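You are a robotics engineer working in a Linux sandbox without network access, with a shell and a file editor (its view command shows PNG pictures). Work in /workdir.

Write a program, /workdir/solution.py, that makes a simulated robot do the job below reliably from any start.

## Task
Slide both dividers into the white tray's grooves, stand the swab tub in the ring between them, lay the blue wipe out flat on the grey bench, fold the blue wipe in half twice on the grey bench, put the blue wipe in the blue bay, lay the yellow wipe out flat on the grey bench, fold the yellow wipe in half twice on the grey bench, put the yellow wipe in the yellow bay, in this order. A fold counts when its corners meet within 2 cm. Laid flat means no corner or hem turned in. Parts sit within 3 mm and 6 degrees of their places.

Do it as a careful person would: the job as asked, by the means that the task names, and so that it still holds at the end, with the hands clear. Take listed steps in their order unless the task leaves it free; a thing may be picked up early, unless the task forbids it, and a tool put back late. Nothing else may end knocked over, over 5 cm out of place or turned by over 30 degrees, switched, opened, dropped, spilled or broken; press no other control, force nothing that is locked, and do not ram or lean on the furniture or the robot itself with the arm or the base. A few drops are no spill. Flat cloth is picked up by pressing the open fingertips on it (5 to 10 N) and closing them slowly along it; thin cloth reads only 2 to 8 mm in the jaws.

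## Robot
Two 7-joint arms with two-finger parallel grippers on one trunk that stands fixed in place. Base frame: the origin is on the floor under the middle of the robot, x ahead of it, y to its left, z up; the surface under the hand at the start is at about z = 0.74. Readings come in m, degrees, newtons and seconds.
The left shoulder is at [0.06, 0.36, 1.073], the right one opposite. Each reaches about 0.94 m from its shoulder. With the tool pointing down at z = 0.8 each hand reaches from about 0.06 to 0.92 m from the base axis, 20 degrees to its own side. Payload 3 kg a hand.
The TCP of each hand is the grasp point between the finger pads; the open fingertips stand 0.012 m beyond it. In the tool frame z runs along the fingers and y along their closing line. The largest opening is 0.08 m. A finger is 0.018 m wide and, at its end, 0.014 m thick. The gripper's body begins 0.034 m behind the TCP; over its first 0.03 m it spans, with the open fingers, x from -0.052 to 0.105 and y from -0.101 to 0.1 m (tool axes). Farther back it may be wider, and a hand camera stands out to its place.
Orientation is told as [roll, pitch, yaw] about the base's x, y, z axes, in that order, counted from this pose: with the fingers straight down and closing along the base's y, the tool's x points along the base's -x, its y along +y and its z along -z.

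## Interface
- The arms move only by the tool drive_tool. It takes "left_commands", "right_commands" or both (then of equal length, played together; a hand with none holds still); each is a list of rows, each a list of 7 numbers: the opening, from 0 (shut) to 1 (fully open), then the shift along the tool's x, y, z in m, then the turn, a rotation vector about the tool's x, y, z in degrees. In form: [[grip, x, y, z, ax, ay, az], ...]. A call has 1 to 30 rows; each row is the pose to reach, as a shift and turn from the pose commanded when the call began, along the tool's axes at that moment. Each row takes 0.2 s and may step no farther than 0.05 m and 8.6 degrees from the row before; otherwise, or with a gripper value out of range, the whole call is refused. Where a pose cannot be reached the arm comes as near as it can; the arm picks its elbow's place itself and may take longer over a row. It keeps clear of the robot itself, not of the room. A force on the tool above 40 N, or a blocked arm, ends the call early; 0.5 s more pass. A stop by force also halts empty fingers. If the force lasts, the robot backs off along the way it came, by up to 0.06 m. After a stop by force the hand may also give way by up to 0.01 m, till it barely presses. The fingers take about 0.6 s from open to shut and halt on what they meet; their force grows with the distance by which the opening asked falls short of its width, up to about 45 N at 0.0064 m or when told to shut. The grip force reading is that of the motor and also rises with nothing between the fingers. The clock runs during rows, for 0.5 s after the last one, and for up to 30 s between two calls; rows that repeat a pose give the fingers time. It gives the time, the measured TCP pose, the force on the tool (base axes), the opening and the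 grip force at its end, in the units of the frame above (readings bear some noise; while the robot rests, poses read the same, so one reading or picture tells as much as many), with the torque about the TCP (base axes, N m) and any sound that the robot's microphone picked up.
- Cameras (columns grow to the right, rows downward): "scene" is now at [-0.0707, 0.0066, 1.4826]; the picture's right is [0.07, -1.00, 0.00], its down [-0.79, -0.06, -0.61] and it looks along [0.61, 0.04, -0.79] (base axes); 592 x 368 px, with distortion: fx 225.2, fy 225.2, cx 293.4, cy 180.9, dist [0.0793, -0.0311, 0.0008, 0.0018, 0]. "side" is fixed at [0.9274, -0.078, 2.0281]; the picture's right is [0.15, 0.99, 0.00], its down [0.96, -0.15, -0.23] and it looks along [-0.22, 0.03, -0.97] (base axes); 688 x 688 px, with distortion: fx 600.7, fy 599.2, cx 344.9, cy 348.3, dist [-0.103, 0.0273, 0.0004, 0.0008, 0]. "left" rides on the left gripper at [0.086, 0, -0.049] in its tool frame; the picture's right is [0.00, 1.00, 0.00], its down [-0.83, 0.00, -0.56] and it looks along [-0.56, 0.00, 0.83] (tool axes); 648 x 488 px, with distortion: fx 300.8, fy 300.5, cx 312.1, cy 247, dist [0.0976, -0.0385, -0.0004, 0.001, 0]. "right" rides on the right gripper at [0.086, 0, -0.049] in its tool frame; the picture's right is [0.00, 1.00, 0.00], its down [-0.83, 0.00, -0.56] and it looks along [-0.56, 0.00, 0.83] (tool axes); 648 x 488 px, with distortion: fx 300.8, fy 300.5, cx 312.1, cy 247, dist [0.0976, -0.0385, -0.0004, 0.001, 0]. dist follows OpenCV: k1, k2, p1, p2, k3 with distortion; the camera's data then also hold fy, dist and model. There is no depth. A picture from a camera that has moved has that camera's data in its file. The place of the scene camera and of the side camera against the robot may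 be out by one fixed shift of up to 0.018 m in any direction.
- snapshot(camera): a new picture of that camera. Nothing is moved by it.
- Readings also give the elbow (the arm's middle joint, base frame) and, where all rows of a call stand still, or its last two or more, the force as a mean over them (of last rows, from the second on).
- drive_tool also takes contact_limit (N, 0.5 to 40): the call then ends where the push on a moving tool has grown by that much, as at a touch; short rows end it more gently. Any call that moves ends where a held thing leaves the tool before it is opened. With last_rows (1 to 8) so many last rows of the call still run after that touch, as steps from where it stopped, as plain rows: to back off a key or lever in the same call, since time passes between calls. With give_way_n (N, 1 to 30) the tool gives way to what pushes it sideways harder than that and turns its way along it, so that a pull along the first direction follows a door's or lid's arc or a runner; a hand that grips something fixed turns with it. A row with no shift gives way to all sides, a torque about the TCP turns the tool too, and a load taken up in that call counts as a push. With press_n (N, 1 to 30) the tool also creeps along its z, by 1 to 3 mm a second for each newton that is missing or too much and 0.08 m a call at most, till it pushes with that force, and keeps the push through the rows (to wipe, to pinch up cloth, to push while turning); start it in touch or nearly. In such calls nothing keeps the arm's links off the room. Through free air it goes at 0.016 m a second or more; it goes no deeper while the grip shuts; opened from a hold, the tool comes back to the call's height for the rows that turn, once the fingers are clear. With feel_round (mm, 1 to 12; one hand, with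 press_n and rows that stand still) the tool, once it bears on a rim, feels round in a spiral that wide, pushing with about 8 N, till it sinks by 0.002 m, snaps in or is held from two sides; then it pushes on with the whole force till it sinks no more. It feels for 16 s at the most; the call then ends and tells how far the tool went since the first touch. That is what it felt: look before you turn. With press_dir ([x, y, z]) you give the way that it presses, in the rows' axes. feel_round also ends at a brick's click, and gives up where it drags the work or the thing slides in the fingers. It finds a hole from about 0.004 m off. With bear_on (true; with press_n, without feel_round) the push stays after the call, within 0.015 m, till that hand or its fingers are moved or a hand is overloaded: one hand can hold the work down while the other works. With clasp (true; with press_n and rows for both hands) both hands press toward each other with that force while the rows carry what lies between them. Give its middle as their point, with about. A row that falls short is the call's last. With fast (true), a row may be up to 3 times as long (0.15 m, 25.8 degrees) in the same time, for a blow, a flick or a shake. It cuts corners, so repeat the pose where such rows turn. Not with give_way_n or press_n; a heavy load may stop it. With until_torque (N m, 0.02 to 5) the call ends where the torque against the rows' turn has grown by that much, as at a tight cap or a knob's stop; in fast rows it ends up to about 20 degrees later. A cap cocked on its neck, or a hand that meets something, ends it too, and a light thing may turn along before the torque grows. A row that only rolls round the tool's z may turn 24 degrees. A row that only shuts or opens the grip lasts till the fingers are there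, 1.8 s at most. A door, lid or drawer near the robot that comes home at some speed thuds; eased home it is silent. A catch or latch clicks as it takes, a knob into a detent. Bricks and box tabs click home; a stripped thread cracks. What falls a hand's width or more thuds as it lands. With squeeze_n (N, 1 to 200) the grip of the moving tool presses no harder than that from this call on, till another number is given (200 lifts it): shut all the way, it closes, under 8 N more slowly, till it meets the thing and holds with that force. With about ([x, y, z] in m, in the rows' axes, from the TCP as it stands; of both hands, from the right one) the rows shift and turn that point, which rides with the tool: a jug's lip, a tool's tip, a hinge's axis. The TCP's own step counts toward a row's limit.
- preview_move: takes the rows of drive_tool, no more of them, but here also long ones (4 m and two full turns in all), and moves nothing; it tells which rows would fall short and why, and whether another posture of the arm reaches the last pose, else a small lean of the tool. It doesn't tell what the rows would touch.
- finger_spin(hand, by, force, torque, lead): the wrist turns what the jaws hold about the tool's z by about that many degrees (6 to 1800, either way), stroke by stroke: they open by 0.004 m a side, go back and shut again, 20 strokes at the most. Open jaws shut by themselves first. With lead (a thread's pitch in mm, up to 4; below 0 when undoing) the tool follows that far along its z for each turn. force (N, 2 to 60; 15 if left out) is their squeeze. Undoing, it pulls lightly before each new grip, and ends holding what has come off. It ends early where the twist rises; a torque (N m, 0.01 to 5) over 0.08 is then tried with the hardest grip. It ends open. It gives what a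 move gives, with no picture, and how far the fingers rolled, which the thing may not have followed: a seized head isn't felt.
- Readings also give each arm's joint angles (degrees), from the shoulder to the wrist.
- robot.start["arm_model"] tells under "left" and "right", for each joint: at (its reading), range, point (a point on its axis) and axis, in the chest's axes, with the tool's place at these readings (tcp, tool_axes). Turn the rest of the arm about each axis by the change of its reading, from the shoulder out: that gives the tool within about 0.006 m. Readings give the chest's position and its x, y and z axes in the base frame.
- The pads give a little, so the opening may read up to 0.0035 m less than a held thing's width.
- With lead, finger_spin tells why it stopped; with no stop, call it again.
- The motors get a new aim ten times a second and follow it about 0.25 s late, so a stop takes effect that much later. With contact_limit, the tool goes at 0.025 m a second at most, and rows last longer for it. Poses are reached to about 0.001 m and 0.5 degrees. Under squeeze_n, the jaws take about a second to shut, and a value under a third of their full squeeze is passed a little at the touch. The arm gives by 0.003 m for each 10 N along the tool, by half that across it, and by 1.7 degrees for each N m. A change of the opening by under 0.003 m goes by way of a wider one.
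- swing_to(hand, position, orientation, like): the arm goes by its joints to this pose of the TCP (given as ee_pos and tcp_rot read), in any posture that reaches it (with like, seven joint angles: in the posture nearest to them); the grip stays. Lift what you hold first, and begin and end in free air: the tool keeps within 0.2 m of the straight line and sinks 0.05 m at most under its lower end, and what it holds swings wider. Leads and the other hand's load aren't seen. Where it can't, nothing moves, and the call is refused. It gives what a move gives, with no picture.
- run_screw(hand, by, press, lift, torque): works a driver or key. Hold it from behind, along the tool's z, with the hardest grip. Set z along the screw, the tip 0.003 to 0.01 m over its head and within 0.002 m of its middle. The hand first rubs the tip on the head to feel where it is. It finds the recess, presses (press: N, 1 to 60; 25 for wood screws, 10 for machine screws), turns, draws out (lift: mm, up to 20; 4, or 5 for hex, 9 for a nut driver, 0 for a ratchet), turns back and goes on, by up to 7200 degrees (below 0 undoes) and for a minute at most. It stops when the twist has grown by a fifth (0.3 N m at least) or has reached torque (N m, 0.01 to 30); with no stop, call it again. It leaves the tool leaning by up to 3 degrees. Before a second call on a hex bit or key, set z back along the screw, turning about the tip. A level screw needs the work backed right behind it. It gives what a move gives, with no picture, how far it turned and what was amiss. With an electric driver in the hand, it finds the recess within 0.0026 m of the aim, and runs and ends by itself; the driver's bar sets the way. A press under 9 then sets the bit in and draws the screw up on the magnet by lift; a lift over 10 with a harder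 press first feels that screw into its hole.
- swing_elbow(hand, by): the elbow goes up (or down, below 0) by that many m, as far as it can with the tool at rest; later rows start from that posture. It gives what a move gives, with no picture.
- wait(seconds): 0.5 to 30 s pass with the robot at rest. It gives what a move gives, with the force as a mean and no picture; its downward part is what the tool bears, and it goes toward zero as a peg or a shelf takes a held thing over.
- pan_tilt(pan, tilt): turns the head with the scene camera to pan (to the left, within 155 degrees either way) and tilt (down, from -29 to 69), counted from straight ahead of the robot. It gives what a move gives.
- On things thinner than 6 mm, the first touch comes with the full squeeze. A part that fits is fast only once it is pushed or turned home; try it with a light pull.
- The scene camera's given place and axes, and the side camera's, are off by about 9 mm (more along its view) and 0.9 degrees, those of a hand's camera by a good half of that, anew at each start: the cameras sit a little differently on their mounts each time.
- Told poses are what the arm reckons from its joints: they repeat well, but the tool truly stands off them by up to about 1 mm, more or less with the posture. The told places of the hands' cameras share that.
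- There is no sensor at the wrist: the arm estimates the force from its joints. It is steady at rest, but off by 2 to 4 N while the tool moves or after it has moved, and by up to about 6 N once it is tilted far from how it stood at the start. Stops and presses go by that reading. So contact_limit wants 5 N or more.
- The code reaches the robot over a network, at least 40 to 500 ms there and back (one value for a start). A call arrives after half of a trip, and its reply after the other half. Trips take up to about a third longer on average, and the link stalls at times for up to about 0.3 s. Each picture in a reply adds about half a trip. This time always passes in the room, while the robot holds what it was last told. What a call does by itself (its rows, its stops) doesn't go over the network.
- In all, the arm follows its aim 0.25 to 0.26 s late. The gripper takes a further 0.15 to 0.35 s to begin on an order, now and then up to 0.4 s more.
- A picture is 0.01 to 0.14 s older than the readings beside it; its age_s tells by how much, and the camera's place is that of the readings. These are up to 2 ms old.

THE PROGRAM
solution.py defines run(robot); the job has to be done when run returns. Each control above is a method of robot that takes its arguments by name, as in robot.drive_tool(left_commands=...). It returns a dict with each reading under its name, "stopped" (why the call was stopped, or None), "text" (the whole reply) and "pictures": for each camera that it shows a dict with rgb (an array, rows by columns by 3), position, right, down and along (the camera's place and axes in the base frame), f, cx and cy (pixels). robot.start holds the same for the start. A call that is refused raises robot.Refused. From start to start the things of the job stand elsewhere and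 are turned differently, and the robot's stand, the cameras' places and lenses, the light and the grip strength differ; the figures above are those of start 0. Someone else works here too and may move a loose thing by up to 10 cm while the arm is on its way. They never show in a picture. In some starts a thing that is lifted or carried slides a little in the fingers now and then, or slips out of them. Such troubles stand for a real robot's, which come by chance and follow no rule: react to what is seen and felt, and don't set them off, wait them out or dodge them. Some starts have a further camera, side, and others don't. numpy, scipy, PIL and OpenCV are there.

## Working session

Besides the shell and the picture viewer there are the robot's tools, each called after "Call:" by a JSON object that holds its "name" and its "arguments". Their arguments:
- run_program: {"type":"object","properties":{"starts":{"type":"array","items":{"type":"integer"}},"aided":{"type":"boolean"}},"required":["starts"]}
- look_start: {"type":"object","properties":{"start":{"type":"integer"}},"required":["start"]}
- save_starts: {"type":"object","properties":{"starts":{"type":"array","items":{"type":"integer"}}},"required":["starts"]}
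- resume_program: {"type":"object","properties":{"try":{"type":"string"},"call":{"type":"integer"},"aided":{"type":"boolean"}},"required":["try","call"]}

Start 0 reads:
clock: 0.0
left_ee_pos: [0.5614, 0.2642, 0.9982]
left_tcp_rot: [0.0, 0.0, -0.1]
left_force: [0.0, 0.0, 0.0]
left_wrist_torque: [0.0, 0.0, 0.0]
left_gripper_width: 0.0801
left_grasp_force: 0.1
left_joint angles: [7.8, -1.2, 3.0, 131.5, 0.0, 49.7, 10.7]
left_elbow: [0.1352, 0.345, 1.3909]
right_ee_pos: [0.5676, -0.2263, 1.0108]
right_tcp_rot: [0.0, 0.0, 0.0]
right_force: [0.0, 0.0, 0.0]
right_wrist_torque: [0.0, 0.0, 0.0]
right_gripper_width: 0.0801
right_grasp_force: 0.1
right_joint angles: [8.1, 0.2, 6.7, 127.8, 0.0, 52.1, 14.8]
right_elbow: [0.1411, -0.3391, 1.3891]
chest position: [-0.0, 0.0001, 1.073]
chest axes: [[1.0, -0.0002, 0.0], [0.0002, 1.0, 0.0], [0.0, 0.0, 1.0]]
head pan, tilt: [4.0, 52.3]
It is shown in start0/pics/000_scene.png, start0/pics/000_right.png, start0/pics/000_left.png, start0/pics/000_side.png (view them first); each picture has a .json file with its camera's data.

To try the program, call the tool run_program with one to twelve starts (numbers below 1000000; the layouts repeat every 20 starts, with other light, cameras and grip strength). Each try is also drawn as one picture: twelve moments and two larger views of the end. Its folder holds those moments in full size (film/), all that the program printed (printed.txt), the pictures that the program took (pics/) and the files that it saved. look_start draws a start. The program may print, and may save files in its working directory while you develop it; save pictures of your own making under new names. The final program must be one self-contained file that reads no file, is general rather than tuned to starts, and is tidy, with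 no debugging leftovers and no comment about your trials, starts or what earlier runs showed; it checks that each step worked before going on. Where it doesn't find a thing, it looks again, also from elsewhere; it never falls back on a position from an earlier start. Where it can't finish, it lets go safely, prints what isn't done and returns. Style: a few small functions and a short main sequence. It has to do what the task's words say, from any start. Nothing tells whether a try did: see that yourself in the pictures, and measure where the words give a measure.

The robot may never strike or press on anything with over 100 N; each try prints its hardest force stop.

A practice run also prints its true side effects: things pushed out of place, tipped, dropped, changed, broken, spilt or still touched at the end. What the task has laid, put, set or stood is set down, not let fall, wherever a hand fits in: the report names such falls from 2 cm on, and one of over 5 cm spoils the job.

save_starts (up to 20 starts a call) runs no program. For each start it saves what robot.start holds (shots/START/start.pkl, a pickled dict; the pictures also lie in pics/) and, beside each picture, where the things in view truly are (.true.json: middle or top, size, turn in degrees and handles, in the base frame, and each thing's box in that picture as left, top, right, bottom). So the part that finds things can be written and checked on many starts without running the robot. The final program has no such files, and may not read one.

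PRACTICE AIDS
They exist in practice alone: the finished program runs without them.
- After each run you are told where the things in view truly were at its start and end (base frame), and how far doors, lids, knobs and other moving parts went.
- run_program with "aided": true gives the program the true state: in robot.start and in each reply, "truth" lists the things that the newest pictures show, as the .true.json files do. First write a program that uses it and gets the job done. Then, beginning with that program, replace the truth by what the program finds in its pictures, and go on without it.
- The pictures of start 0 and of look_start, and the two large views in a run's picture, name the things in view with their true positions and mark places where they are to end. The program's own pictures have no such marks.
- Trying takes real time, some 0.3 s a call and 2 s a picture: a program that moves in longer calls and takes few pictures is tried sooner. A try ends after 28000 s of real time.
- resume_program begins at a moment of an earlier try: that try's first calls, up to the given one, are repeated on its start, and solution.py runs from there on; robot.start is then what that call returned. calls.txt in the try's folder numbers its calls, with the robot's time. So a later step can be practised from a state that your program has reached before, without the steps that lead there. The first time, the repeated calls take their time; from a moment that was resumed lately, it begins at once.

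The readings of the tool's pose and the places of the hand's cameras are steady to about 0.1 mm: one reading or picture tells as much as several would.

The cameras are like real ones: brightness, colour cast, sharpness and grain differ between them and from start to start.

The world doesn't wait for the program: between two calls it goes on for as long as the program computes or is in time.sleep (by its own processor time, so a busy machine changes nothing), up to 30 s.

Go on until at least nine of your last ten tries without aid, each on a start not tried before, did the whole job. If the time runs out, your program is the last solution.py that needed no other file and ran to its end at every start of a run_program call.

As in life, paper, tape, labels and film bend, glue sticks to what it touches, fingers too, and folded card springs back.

```bash
cd /workdir; ls -laR . | head -50; cat start0/pics/*.json; nproc; free -g; python3 -c "import cv2,scipy,numpy;print(cv2.__version__,scipy.__version__,numpy.__version__)"; pip list 2>/dev/null
```

```text
.:
total 16
drwxr-xr-x  4 agent agent 4096 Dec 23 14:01 .
drwxr-xr-x 22 root  root  4096 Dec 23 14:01 ..
drwxr-xr-x  2 agent agent 4096 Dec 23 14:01 pics
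drwxr-xr-x  3 agent agent 4096 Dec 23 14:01 start0

./pics:
total 8
drwxr-xr-x 2 agent agent 4096 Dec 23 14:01 .
drwxr-xr-x 4 agent agent 4096 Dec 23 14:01 ..

./start0:
total 12
drwxr-xr-x 3 agent agent 4096 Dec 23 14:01 .
drwxr-xr-x 4 agent agent 4096 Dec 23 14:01 ..
drwxr-xr-x 2 agent agent 4096 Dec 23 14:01 pics

./start0/pics:
total 1664
drwxr-xr-x 2 agent agent   4096 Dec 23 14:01 .
drwxr-xr-x 3 agent agent   4096 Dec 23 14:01 ..
-rw-r--r-- 1 agent agent    272 Jan  1  1970 000_left.json
-rw-r--r-- 1 agent agent 378797 Jan  1  1970 000_left.png
-rw-r--r-- 1 agent agent    271 Jan  1  1970 000_right.json
-rw-r--r-- 1 agent agent 354535 Jan  1  1970 000_right.png
-rw-r--r-- 1 agent agent    276 Jan  1  1970 000_scene.json
-rw-r--r-- 1 agent agent 348607 Jan  1  1970 000_scene.png
-rw-r--r-- 1 agent agent    274 Jan  1  1970 000_side.json
-rw-r--r-- 1 agent agent 585949 Jan  1  1970 000_side.png
{"position": [0.4762, 0.2655, 1.0469], "right": [0.0005, 1.0, 0.0009], "down": [0.8264, -0.001, 0.5631], "along": [0.5631, 0.0005, -0.8264], "f": 300.8, "cx": 312.1, "cy": 247.0, "fy": 300.5, "dist": [0.0976, -0.0385, -0.0004, 0.001, 0], "model": "radial", "age_s": 0.139}{"position": [0.4808, -0.2265, 1.0588], "right": [-0.0003, 1.0, 0.0], "down": [0.8266, 0.0003, 0.5628], "along": [0.5628, 0.0002, -0.8266], "f": 300.8, "cx": 312.1, "cy": 247.0, "fy": 300.5, "dist": [0.0976, -0.0385, -0.0004, 0.001, 0], "model": "radial", "age_s": 0.129}{"position": [-0.0707, 0.0066, 1.4826], "right": [0.0704, -0.9975, 0.0], "down": [-0.7896, -0.0557, -0.6111], "along": [0.6096, 0.043, -0.7916], "f": 225.2, "cx": 293.4, "cy": 180.9, "fy": 225.2, "dist": [0.0793, -0.0311, 0.0008, 0.0018, 0], "model": "radial", "age_s": 0.138}{"position": [0.9274, -0.078, 2.0281], "right": [0.1502, 0.9887, 0.0],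 "down": [0.9627, -0.1463, -0.2275], "along": [-0.2249, 0.0342, -0.9738], "f": 600.7, "cx": 344.9, "cy": 348.3, "fy": 599.2, "dist": [-0.103, 0.0273, 0.0004, 0.0008, 0], "model": "radial", "age_s": 0.122}2
               total        used        free      shared  buff/cache   available
Mem:               3           0           3           0           0           3
Swap:              0           0           0
4.12.0 1.16.1 2.3.5
```

View /workdir/start0/pics/000_scene.png

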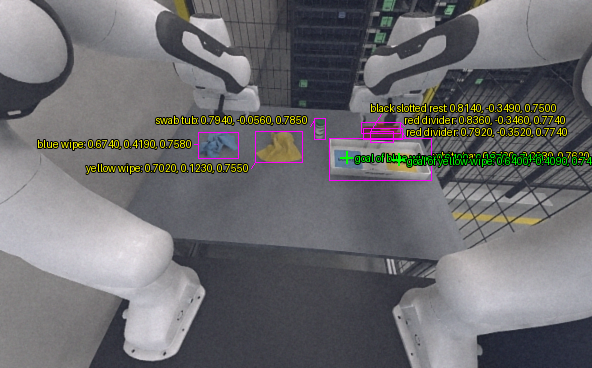

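View /workdir/start0/pics/000_side.png

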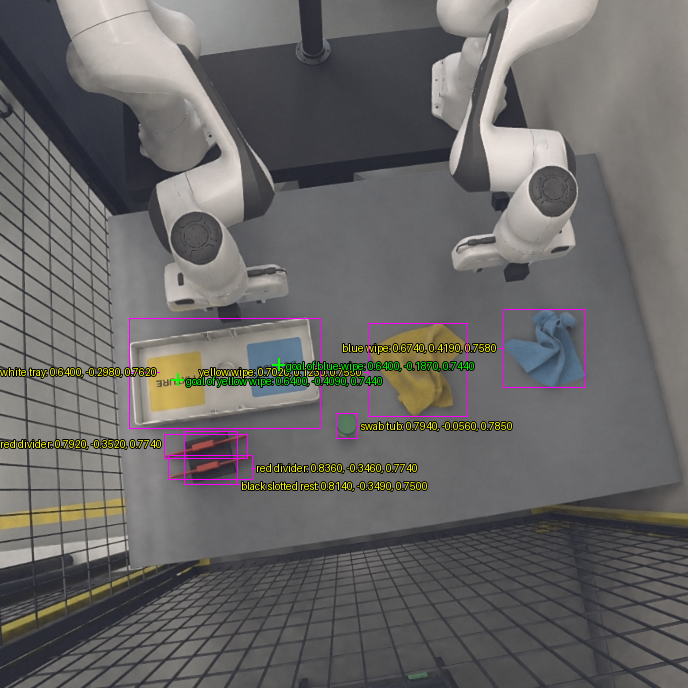

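View /workdir/start0/pics/000_left.png

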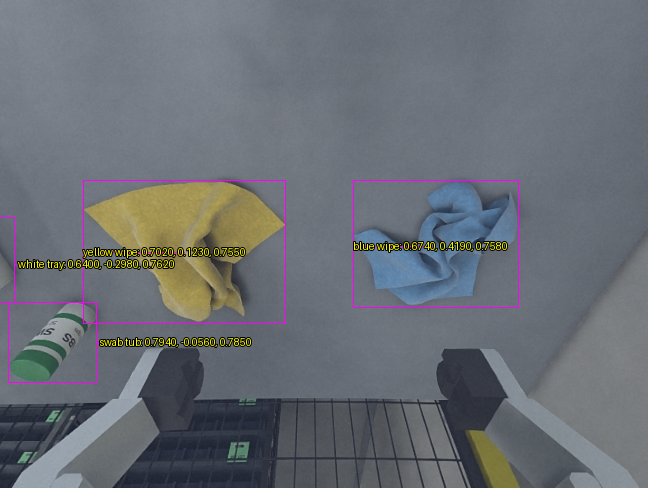

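View /workdir/start0/pics/000_right.png

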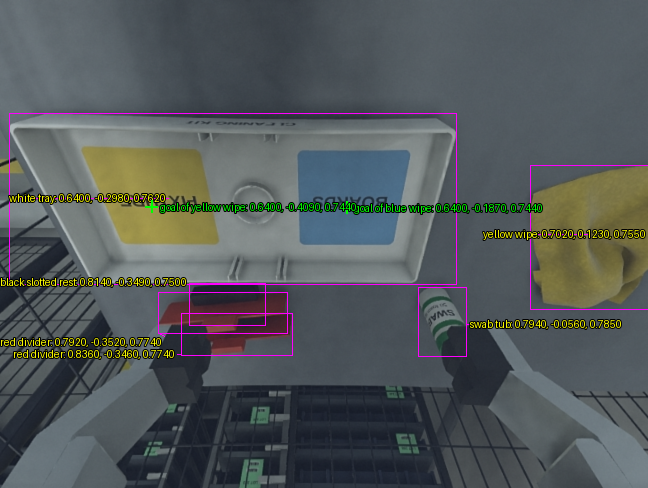

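Call:
{"name": "save_starts", "arguments": {"starts": [0,1,2,3,4,5,6,7,8,9,10,11,12,13,14,15,16,17,18,19]}}

```text
shots/0: start.pkl, pics/000_scene.true.json, pics/000_right.true.json, pics/000_left.true.json, pics/000_side.true.json
shots/1: start.pkl, pics/000_scene.true.json, pics/000_right.true.json, pics/000_left.true.json, pics/000_side.true.json
shots/2: start.pkl, pics/000_scene.true.json, pics/000_right.true.json, pics/000_left.true.json, pics/000_side.true.json
shots/3: start.pkl, pics/000_scene.true.json, pics/000_right.true.json, pics/000_left.true.json, pics/000_side.true.json
shots/4: start.pkl, pics/000_scene.true.json, pics/000_right.true.json, pics/000_left.true.json, pics/000_side.true.json
shots/5: start.pkl, pics/000_scene.true.json, pics/000_right.true.json, pics/000_left.true.json, pics/000_side.true.json
shots/6: start.pkl, pics/000_scene.true.json, pics/000_right.true.json, pics/000_left.true.json, pics/000_side.true.json
shots/7: start.pkl, pics/000_scene.true.json, pics/000_right.true.json, pics/000_left.true.json, pics/000_side.true.json
shots/8: start.pkl, pics/000_scene.true.json, pics/000_right.true.json, pics/000_left.true.json, pics/000_side.true.json
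shots/9: start.pkl, pics/000_scene.true.json, pics/000_right.true.json, pics/000_left.true.json, pics/000_side.true.json
shots/10: start.pkl, pics/000_scene.true.json, pics/000_right.true.json, pics/000_left.true.json, pics/000_side.true.json
shots/11: start.pkl, pics/000_scene.true.json, pics/000_right.true.json, pics/000_left.true.json, pics/000_side.true.json
shots/12: start.pkl, pics/000_scene.true.json, pics/000_right.true.json, pics/000_left.true.json, pics/000_side.true.json
shots/13: start.pkl, pics/000_scene.true.json, pics/000_right.true.json, pics/000_left.true.json, pics/000_side.true.json
shots/14: start.pkl, pics/000_scene.true.json, pics/000_right.true.json, pics/000_left.true.json, pics/000_side.true.json
shots/15: start.pkl, pics/000_scene.true.json, pics/000_right.true.json, pics/000_left.true.json, pics/000_side.true.json
shots/16: start.pkl, pics/000_scene.true.json, pics/000_right.true.json, pics/000_left.true.json, pics/000_side.true.json
shots/17: start.pkl, pics/000_scene.true.json, pics/000_right.true.json, pics/000_left.true.json, pics/000_side.true.json
shots/18: start.pkl, pics/000_scene.true.json, pics/000_right.true.json, pics/000_left.true.json, pics/000_side.true.json
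shots/19: start.pkl, pics/000_scene.true.json, pics/000_right.true.json, pics/000_left.true.json, pics/000_side.true.json
```

```bash
cd /workdir; ls shots/0 shots/0/pics; cat shots/0/pics/000_side.true.json; echo; python3 -c "
import pickle
d=pickle.load(open('shots/0/start.pkl','rb'))
for k,v in d.items():
    if k=='pictures':
        for c,p in v.items(): print(c,{a:(b if a!='rgb' else b.shape) for a,b in p.items()})
    else: print(repr(k),':',v)
"
```

```text
shots/0:
pics
start.pkl

shots/0/pics:
000_left.json
000_left.png
000_left.true.json
000_right.json
000_right.png
000_right.true.json
000_scene.json
000_scene.png
000_scene.true.json
000_side.json
000_side.png
000_side.true.json
{"time_s": 0.0, "things": [{"name": "red divider", "centre": [0.792, -0.352, 0.774], "size": [0.17, 0.012, 0.057], "yaw": -83.0, "tilt": 0, "foot_top_z": [0.746, 0.803], "box": [164, 434, 247, 458]}, {"name": "red divider", "centre": [0.836, -0.346, 0.774], "size": [0.17, 0.012, 0.057], "yaw": -83.0, "tilt": 0, "foot_top_z": [0.746, 0.803], "box": [168, 455, 252, 479]}, {"name": "swab tub", "centre": [0.794, -0.056, 0.785], "size": [0.042, 0.042, 0.09], "yaw": -125.0, "tilt": 0, "foot_top_z": [0.74, 0.83], "box": [336, 413, 357, 438]}, {"name": "blue wipe", "centre": [0.674, 0.419, 0.758], "corners": [[0.772, 0.398, 0.748], [0.759, 0.481, 0.745], [0.61, 0.477, 0.741], [0.664, 0.314, 0.741]], "top_z": 0.801, "own_corners": [[0.61, 0.477, 0.741], [0.615, 0.39, 0.741], [0.664, 0.314, 0.741], [0.759, 0.481, 0.745]], "lies_open": 0.32, "box": [503, 309, 585, 387]}, {"name": "grey bench", "top": [0.62, 0.052, 0.74], "size": [1.18, 0.79], "yaw": -90.0}, {"name": "blue bay", "top": [0.64, -0.187, 0.744], "size": [0.17, 0.158], "yaw": 180.0}, {"name": "yellow wipe", "centre": [0.702, 0.123, 0.755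], "corners": [[0.791, 0.093, 0.749], [0.65, 0.233, 0.741], [0.598, 0.182, 0.75], [0.632, 0.016, 0.745]], "top_z": 0.786, "own_corners": [[0.743, 0.062, 0.741], [0.78, 0.173, 0.764], [0.65, 0.233, 0.741], [0.632, 0.016, 0.745]], "lies_open": 0.43, "box": [368, 323, 467, 416]}, {"name": "yellow bay", "top": [0.64, -0.409, 0.744], "size": [0.17, 0.158], "yaw": 180.0}, {"name": "white tray", "centre": [0.64, -0.298, 0.762], "size": [0.18, 0.39, 0.045], "yaw": 180.0, "tilt": 0, "foot_top_z": [0.74, 0.785], "box": [129, 318, 320, 428]}, {"name": "black slotted rest", "centre": [0.814, -0.349, 0.75], "size": [0.09, 0.088, 0.02], "yaw": -83.0, "tilt": 0, "foot_top_z": [0.74, 0.76], "box": [184, 431, 237, 484]}]}
'stopped' : None
'text' : clock: 0.0
left_ee_pos: [0.5614, 0.2642, 0.9982]
left_tcp_rot: [0.0, 0.0, -0.1]
left_force: [0.0, 0.0, 0.0]
left_wrist_torque: [0.0, 0.0, 0.0]
left_gripper_width: 0.0801
left_grasp_force: 0.1
left_joint angles: [7.8, -1.2, 3.0, 131.5, 0.0, 49.7, 10.7]
left_elbow: [0.1352, 0.345, 1.3909]
right_ee_pos: [0.5676, -0.2263, 1.0108]
right_tcp_rot: [0.0, 0.0, 0.0]
right_force: [0.0, 0.0, 0.0]
right_wrist_torque: [0.0, 0.0, 0.0]
right_gripper_width: 0.0801
right_grasp_force: 0.1
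right_joint angles: [8.1, 0.2, 6.7, 127.8, 0.0, 52.1, 14.8]
right_elbow: [0.1411, -0.3391, 1.3891]
chest position: [-0.0, 0.0001, 1.073]
chest axes: [[1.0, -0.0002, 0.0], [0.0002, 1.0, 0.0], [0.0, 0.0, 1.0]]
head pan, tilt: [4.0, 52.3]
'clock' : 0.0
'left_ee_pos' : [0.5614, 0.2642, 0.9982]
'left_tcp_rot' : [0.0, 0.0, -0.1]
'left_force' : [0.0, 0.0, 0.0]
'left_wrist_torque' : [0.0, 0.0, 0.0]
'left_gripper_width' : 0.0801
'left_grasp_force' : 0.1
'left_joint angles' : [7.8, -1.2, 3.0, 131.5, 0.0, 49.7, 10.7]
'left_elbow' : [0.1352, 0.345, 1.3909]
'right_ee_pos' : [0.5676, -0.2263, 1.0108]
'right_tcp_rot' : [0.0, 0.0, 0.0]
'right_force' : [0.0, 0.0, 0.0]
'right_wrist_torque' : [0.0, 0.0, 0.0]
'right_gripper_width' : 0.0801
'right_grasp_force' : 0.1
'right_joint angles' : [8.1, 0.2, 6.7, 127.8, 0.0, 52.1, 14.8]
'right_elbow' : [0.1411, -0.3391, 1.3891]
'chest position' : [-0.0, 0.0001, 1.073]
'chest axes' : [[1.0, -0.0002, 0.0], [0.0002, 1.0, 0.0], [0.0, 0.0, 1.0]]
'head pan, tilt' : [4.0, 52.3]
scene {'position': array([-0.0707,  0.0066,  1.4826]), 'right': array([ 0.0704, -0.9975,  0.    ]), 'down': array([-0.7896, -0.0557, -0.6111]), 'along': array([ 0.6096,  0.043 , -0.7916]), 'f': 225.2, 'cx': 293.4, 'cy': 180.9, 'fy': 225.2, 'dist': array([ 0.0793, -0.0311,  0.0008,  0.0018,  0.    ]), 'model': 'radial', 'age_s': 0.138, 'rgb': (368, 592, 3)}
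right {'position': array([ 0.4808, -0.2265,  1.0588]), 'right': array([-3.e-04,  1.e+00,  0.e+00]), 'down': array([8.266e-01, 3.000e-04, 5.628e-01]), 'along': array([ 5.628e-01,  2.000e-04, -8.266e-01]), 'f': 300.8, 'cx': 312.1, 'cy': 247.0, 'fy': 300.5, 'dist': array([ 0.0976, -0.0385, -0.0004,  0.001 ,  0.    ]), 'model': 'radial', 'age_s': 0.129, 'rgb': (488, 648, 3)}
left {'position': array([0.4762, 0.2655, 1.0469]), 'right': array([5.e-04, 1.e+00, 9.e-04]), 'down': array([ 0.8264, -0.001 ,  0.5631]), 'along': array([ 5.631e-01,  5.000e-04, -8.264e-01]), 'f': 300.8, 'cx': 312.1, 'cy': 247.0, 'fy': 300.5, 'dist': array([ 0.0976, -0.0385, -0.0004,  0.001 ,  0.    ]), 'model': 'radial', 'age_s': 0.139, 'rgb': (488, 648, 3)}
side {'position': array([ 0.9274, -0.078 ,  2.0281]), 'right': array([0.1502, 0.9887, 0.    ]), 'down': array([ 0.9627, -0.1463, -0.2275]), 'along': array([-0.2249,  0.0342, -0.9738]), 'f': 600.7, 'cx': 344.9, 'cy': 348.3, 'fy': 599.2, 'dist': array([-0.103 ,  0.0273,  0.0004,  0.0008,  0.    ]), 'model': 'radial', 'age_s': 0.122, 'rgb': (688, 688, 3)}
'arm_model' : {'left': {'at': [7.81, -1.18, 2.97, 131.46, 0.03, 49.71, 10.71], 'range': [[-164.0, 164.0], [-99.0, 99.0], [-164.0, 164.0], [6.0, 174.0], [-164.0, 164.0], [-33.0, 179.0], [-209.0, 119.0]], 'point': [[0.06, 0.36, 0.0], [0.06, 0.36, 0.0], [0.0536, 0.3609, 0.3159], [0.1346, 0.3455, 0.3176], [0.4748, 0.2809, 0.1323], [0.4748, 0.2809, 0.1323], [0.5613, 0.2646, 0.0253]], 'axis': [[0.0, 0.0, -1.0], [0.1359, 0.9907, 0.0], [0.0204, -0.0028, -0.9998], [0.1869, 0.9824, 0.0011], [-0.7495, 0.1419, 0.6466], [0.1866, 0.9824, 0.0006], [-0.0003, -0.0006, 1.0]], 'slides': [False, False, False, False, False, False, False], 'tcp': [0.5613, 0.2646, -0.0747], 'tool_axes': [[-1.0, 0.0007, -0.0003], [0.0007, 1.0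, 0.0006], [0.0003, 0.0006, -1.0]]}, 'right': {'at': [8.09, 0.15, 6.68, 127.75, -0.03, 52.11, 14.77], 'range': [[-164.0, 164.0], [-99.0, 99.0], [-164.0, 164.0], [6.0, 174.0], [-164.0, 164.0], [-33.0, 179.0], [-209.0, 119.0]], 'point': [[0.06, -0.36, 0.0], [0.06, -0.36, 0.0], [0.0608, -0.3599, 0.316], [0.1406, -0.3388, 0.3158], [0.4826, -0.2486, 0.145], [0.4826, -0.2486, 0.145], [0.5676, -0.2262, 0.0379]], 'axis': [[0.0, 0.0, 1.0], [-0.1407, 0.99, 0.0], [0.0027, 0.0004, 1.0], [-0.255, 0.9669, 0.0003], [0.7629, 0.2014, -0.6144], [-0.2553, 0.9669, -0.0001], [-0.0003, -0.0001, -1.0]], 'slides': [False, False, False, False, False, False, False], 'tcp': [0.5676, -0.2262, -0.0621], 'tool_axes': [[-1.0, -0.0003, 0.0003], [-0.0003, 1.0, -0.0001], [-0.0003, -0.0001, -1.0]]}}
```

```bash
cd /workdir; mkdir -p v; python3 -c "
import cv2,numpy as np
for cam,sc in (('side',0.58),('scene',0.8)):
  for part in (0,1):
    ims=[]
    for s in range(part*10,part*10+10):
        im=cv2.imread(f'shots/{s}/pics/000_{cam}.png')
        print(s,cam,im.shape)
        im=cv2.resize(im,(400,400) if cam=='side' else (480,300),interpolation=cv2.INTER_AREA)
        cv2.putText(im,str(s),(5,25),0,0.8,(0,255,255),2)
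        ims.append(im)
    while len(ims)%4: ims.append(ims[0]*0)
    cv2.imwrite(f'v/{cam}{part}.png',np.vstack([np.hstack(ims[i:i+4]) for i in range(0,len(ims),4)]))
"
```

```text
0 side (688, 688, 3)
1 side (688, 688, 3)
2 side (688, 688, 3)
3 side (688, 688, 3)
4 side (688, 688, 3)
5 side (688, 688, 3)
6 side (688, 688, 3)
7 side (688, 688, 3)
8 side (688, 688, 3)
9 side (688, 688, 3)
10 side (688, 688, 3)
11 side (688, 688, 3)
12 side (688, 688, 3)
13 side (688, 688, 3)
14 side (688, 688, 3)
15 side (688, 688, 3)
16 side (688, 688, 3)
17 side (688, 688, 3)
18 side (688, 688, 3)
19 side (688, 688, 3)
0 scene (368, 592, 3)
1 scene (368, 592, 3)
2 scene (368, 592, 3)
3 scene (368, 592, 3)
4 scene (368, 592, 3)
5 scene (368, 592, 3)
6 scene (368, 592, 3)
7 scene (368, 592, 3)
8 scene (368, 592, 3)
9 scene (368, 592, 3)
10 scene (368, 592, 3)
11 scene (368, 592, 3)
12 scene (368, 592, 3)
13 scene (368, 592, 3)
14 scene (368, 592, 3)
15 scene (368, 592, 3)
16 scene (368, 592, 3)
17 scene (368, 592, 3)
18 scene (368, 592, 3)
19 scene (368, 592, 3)
```

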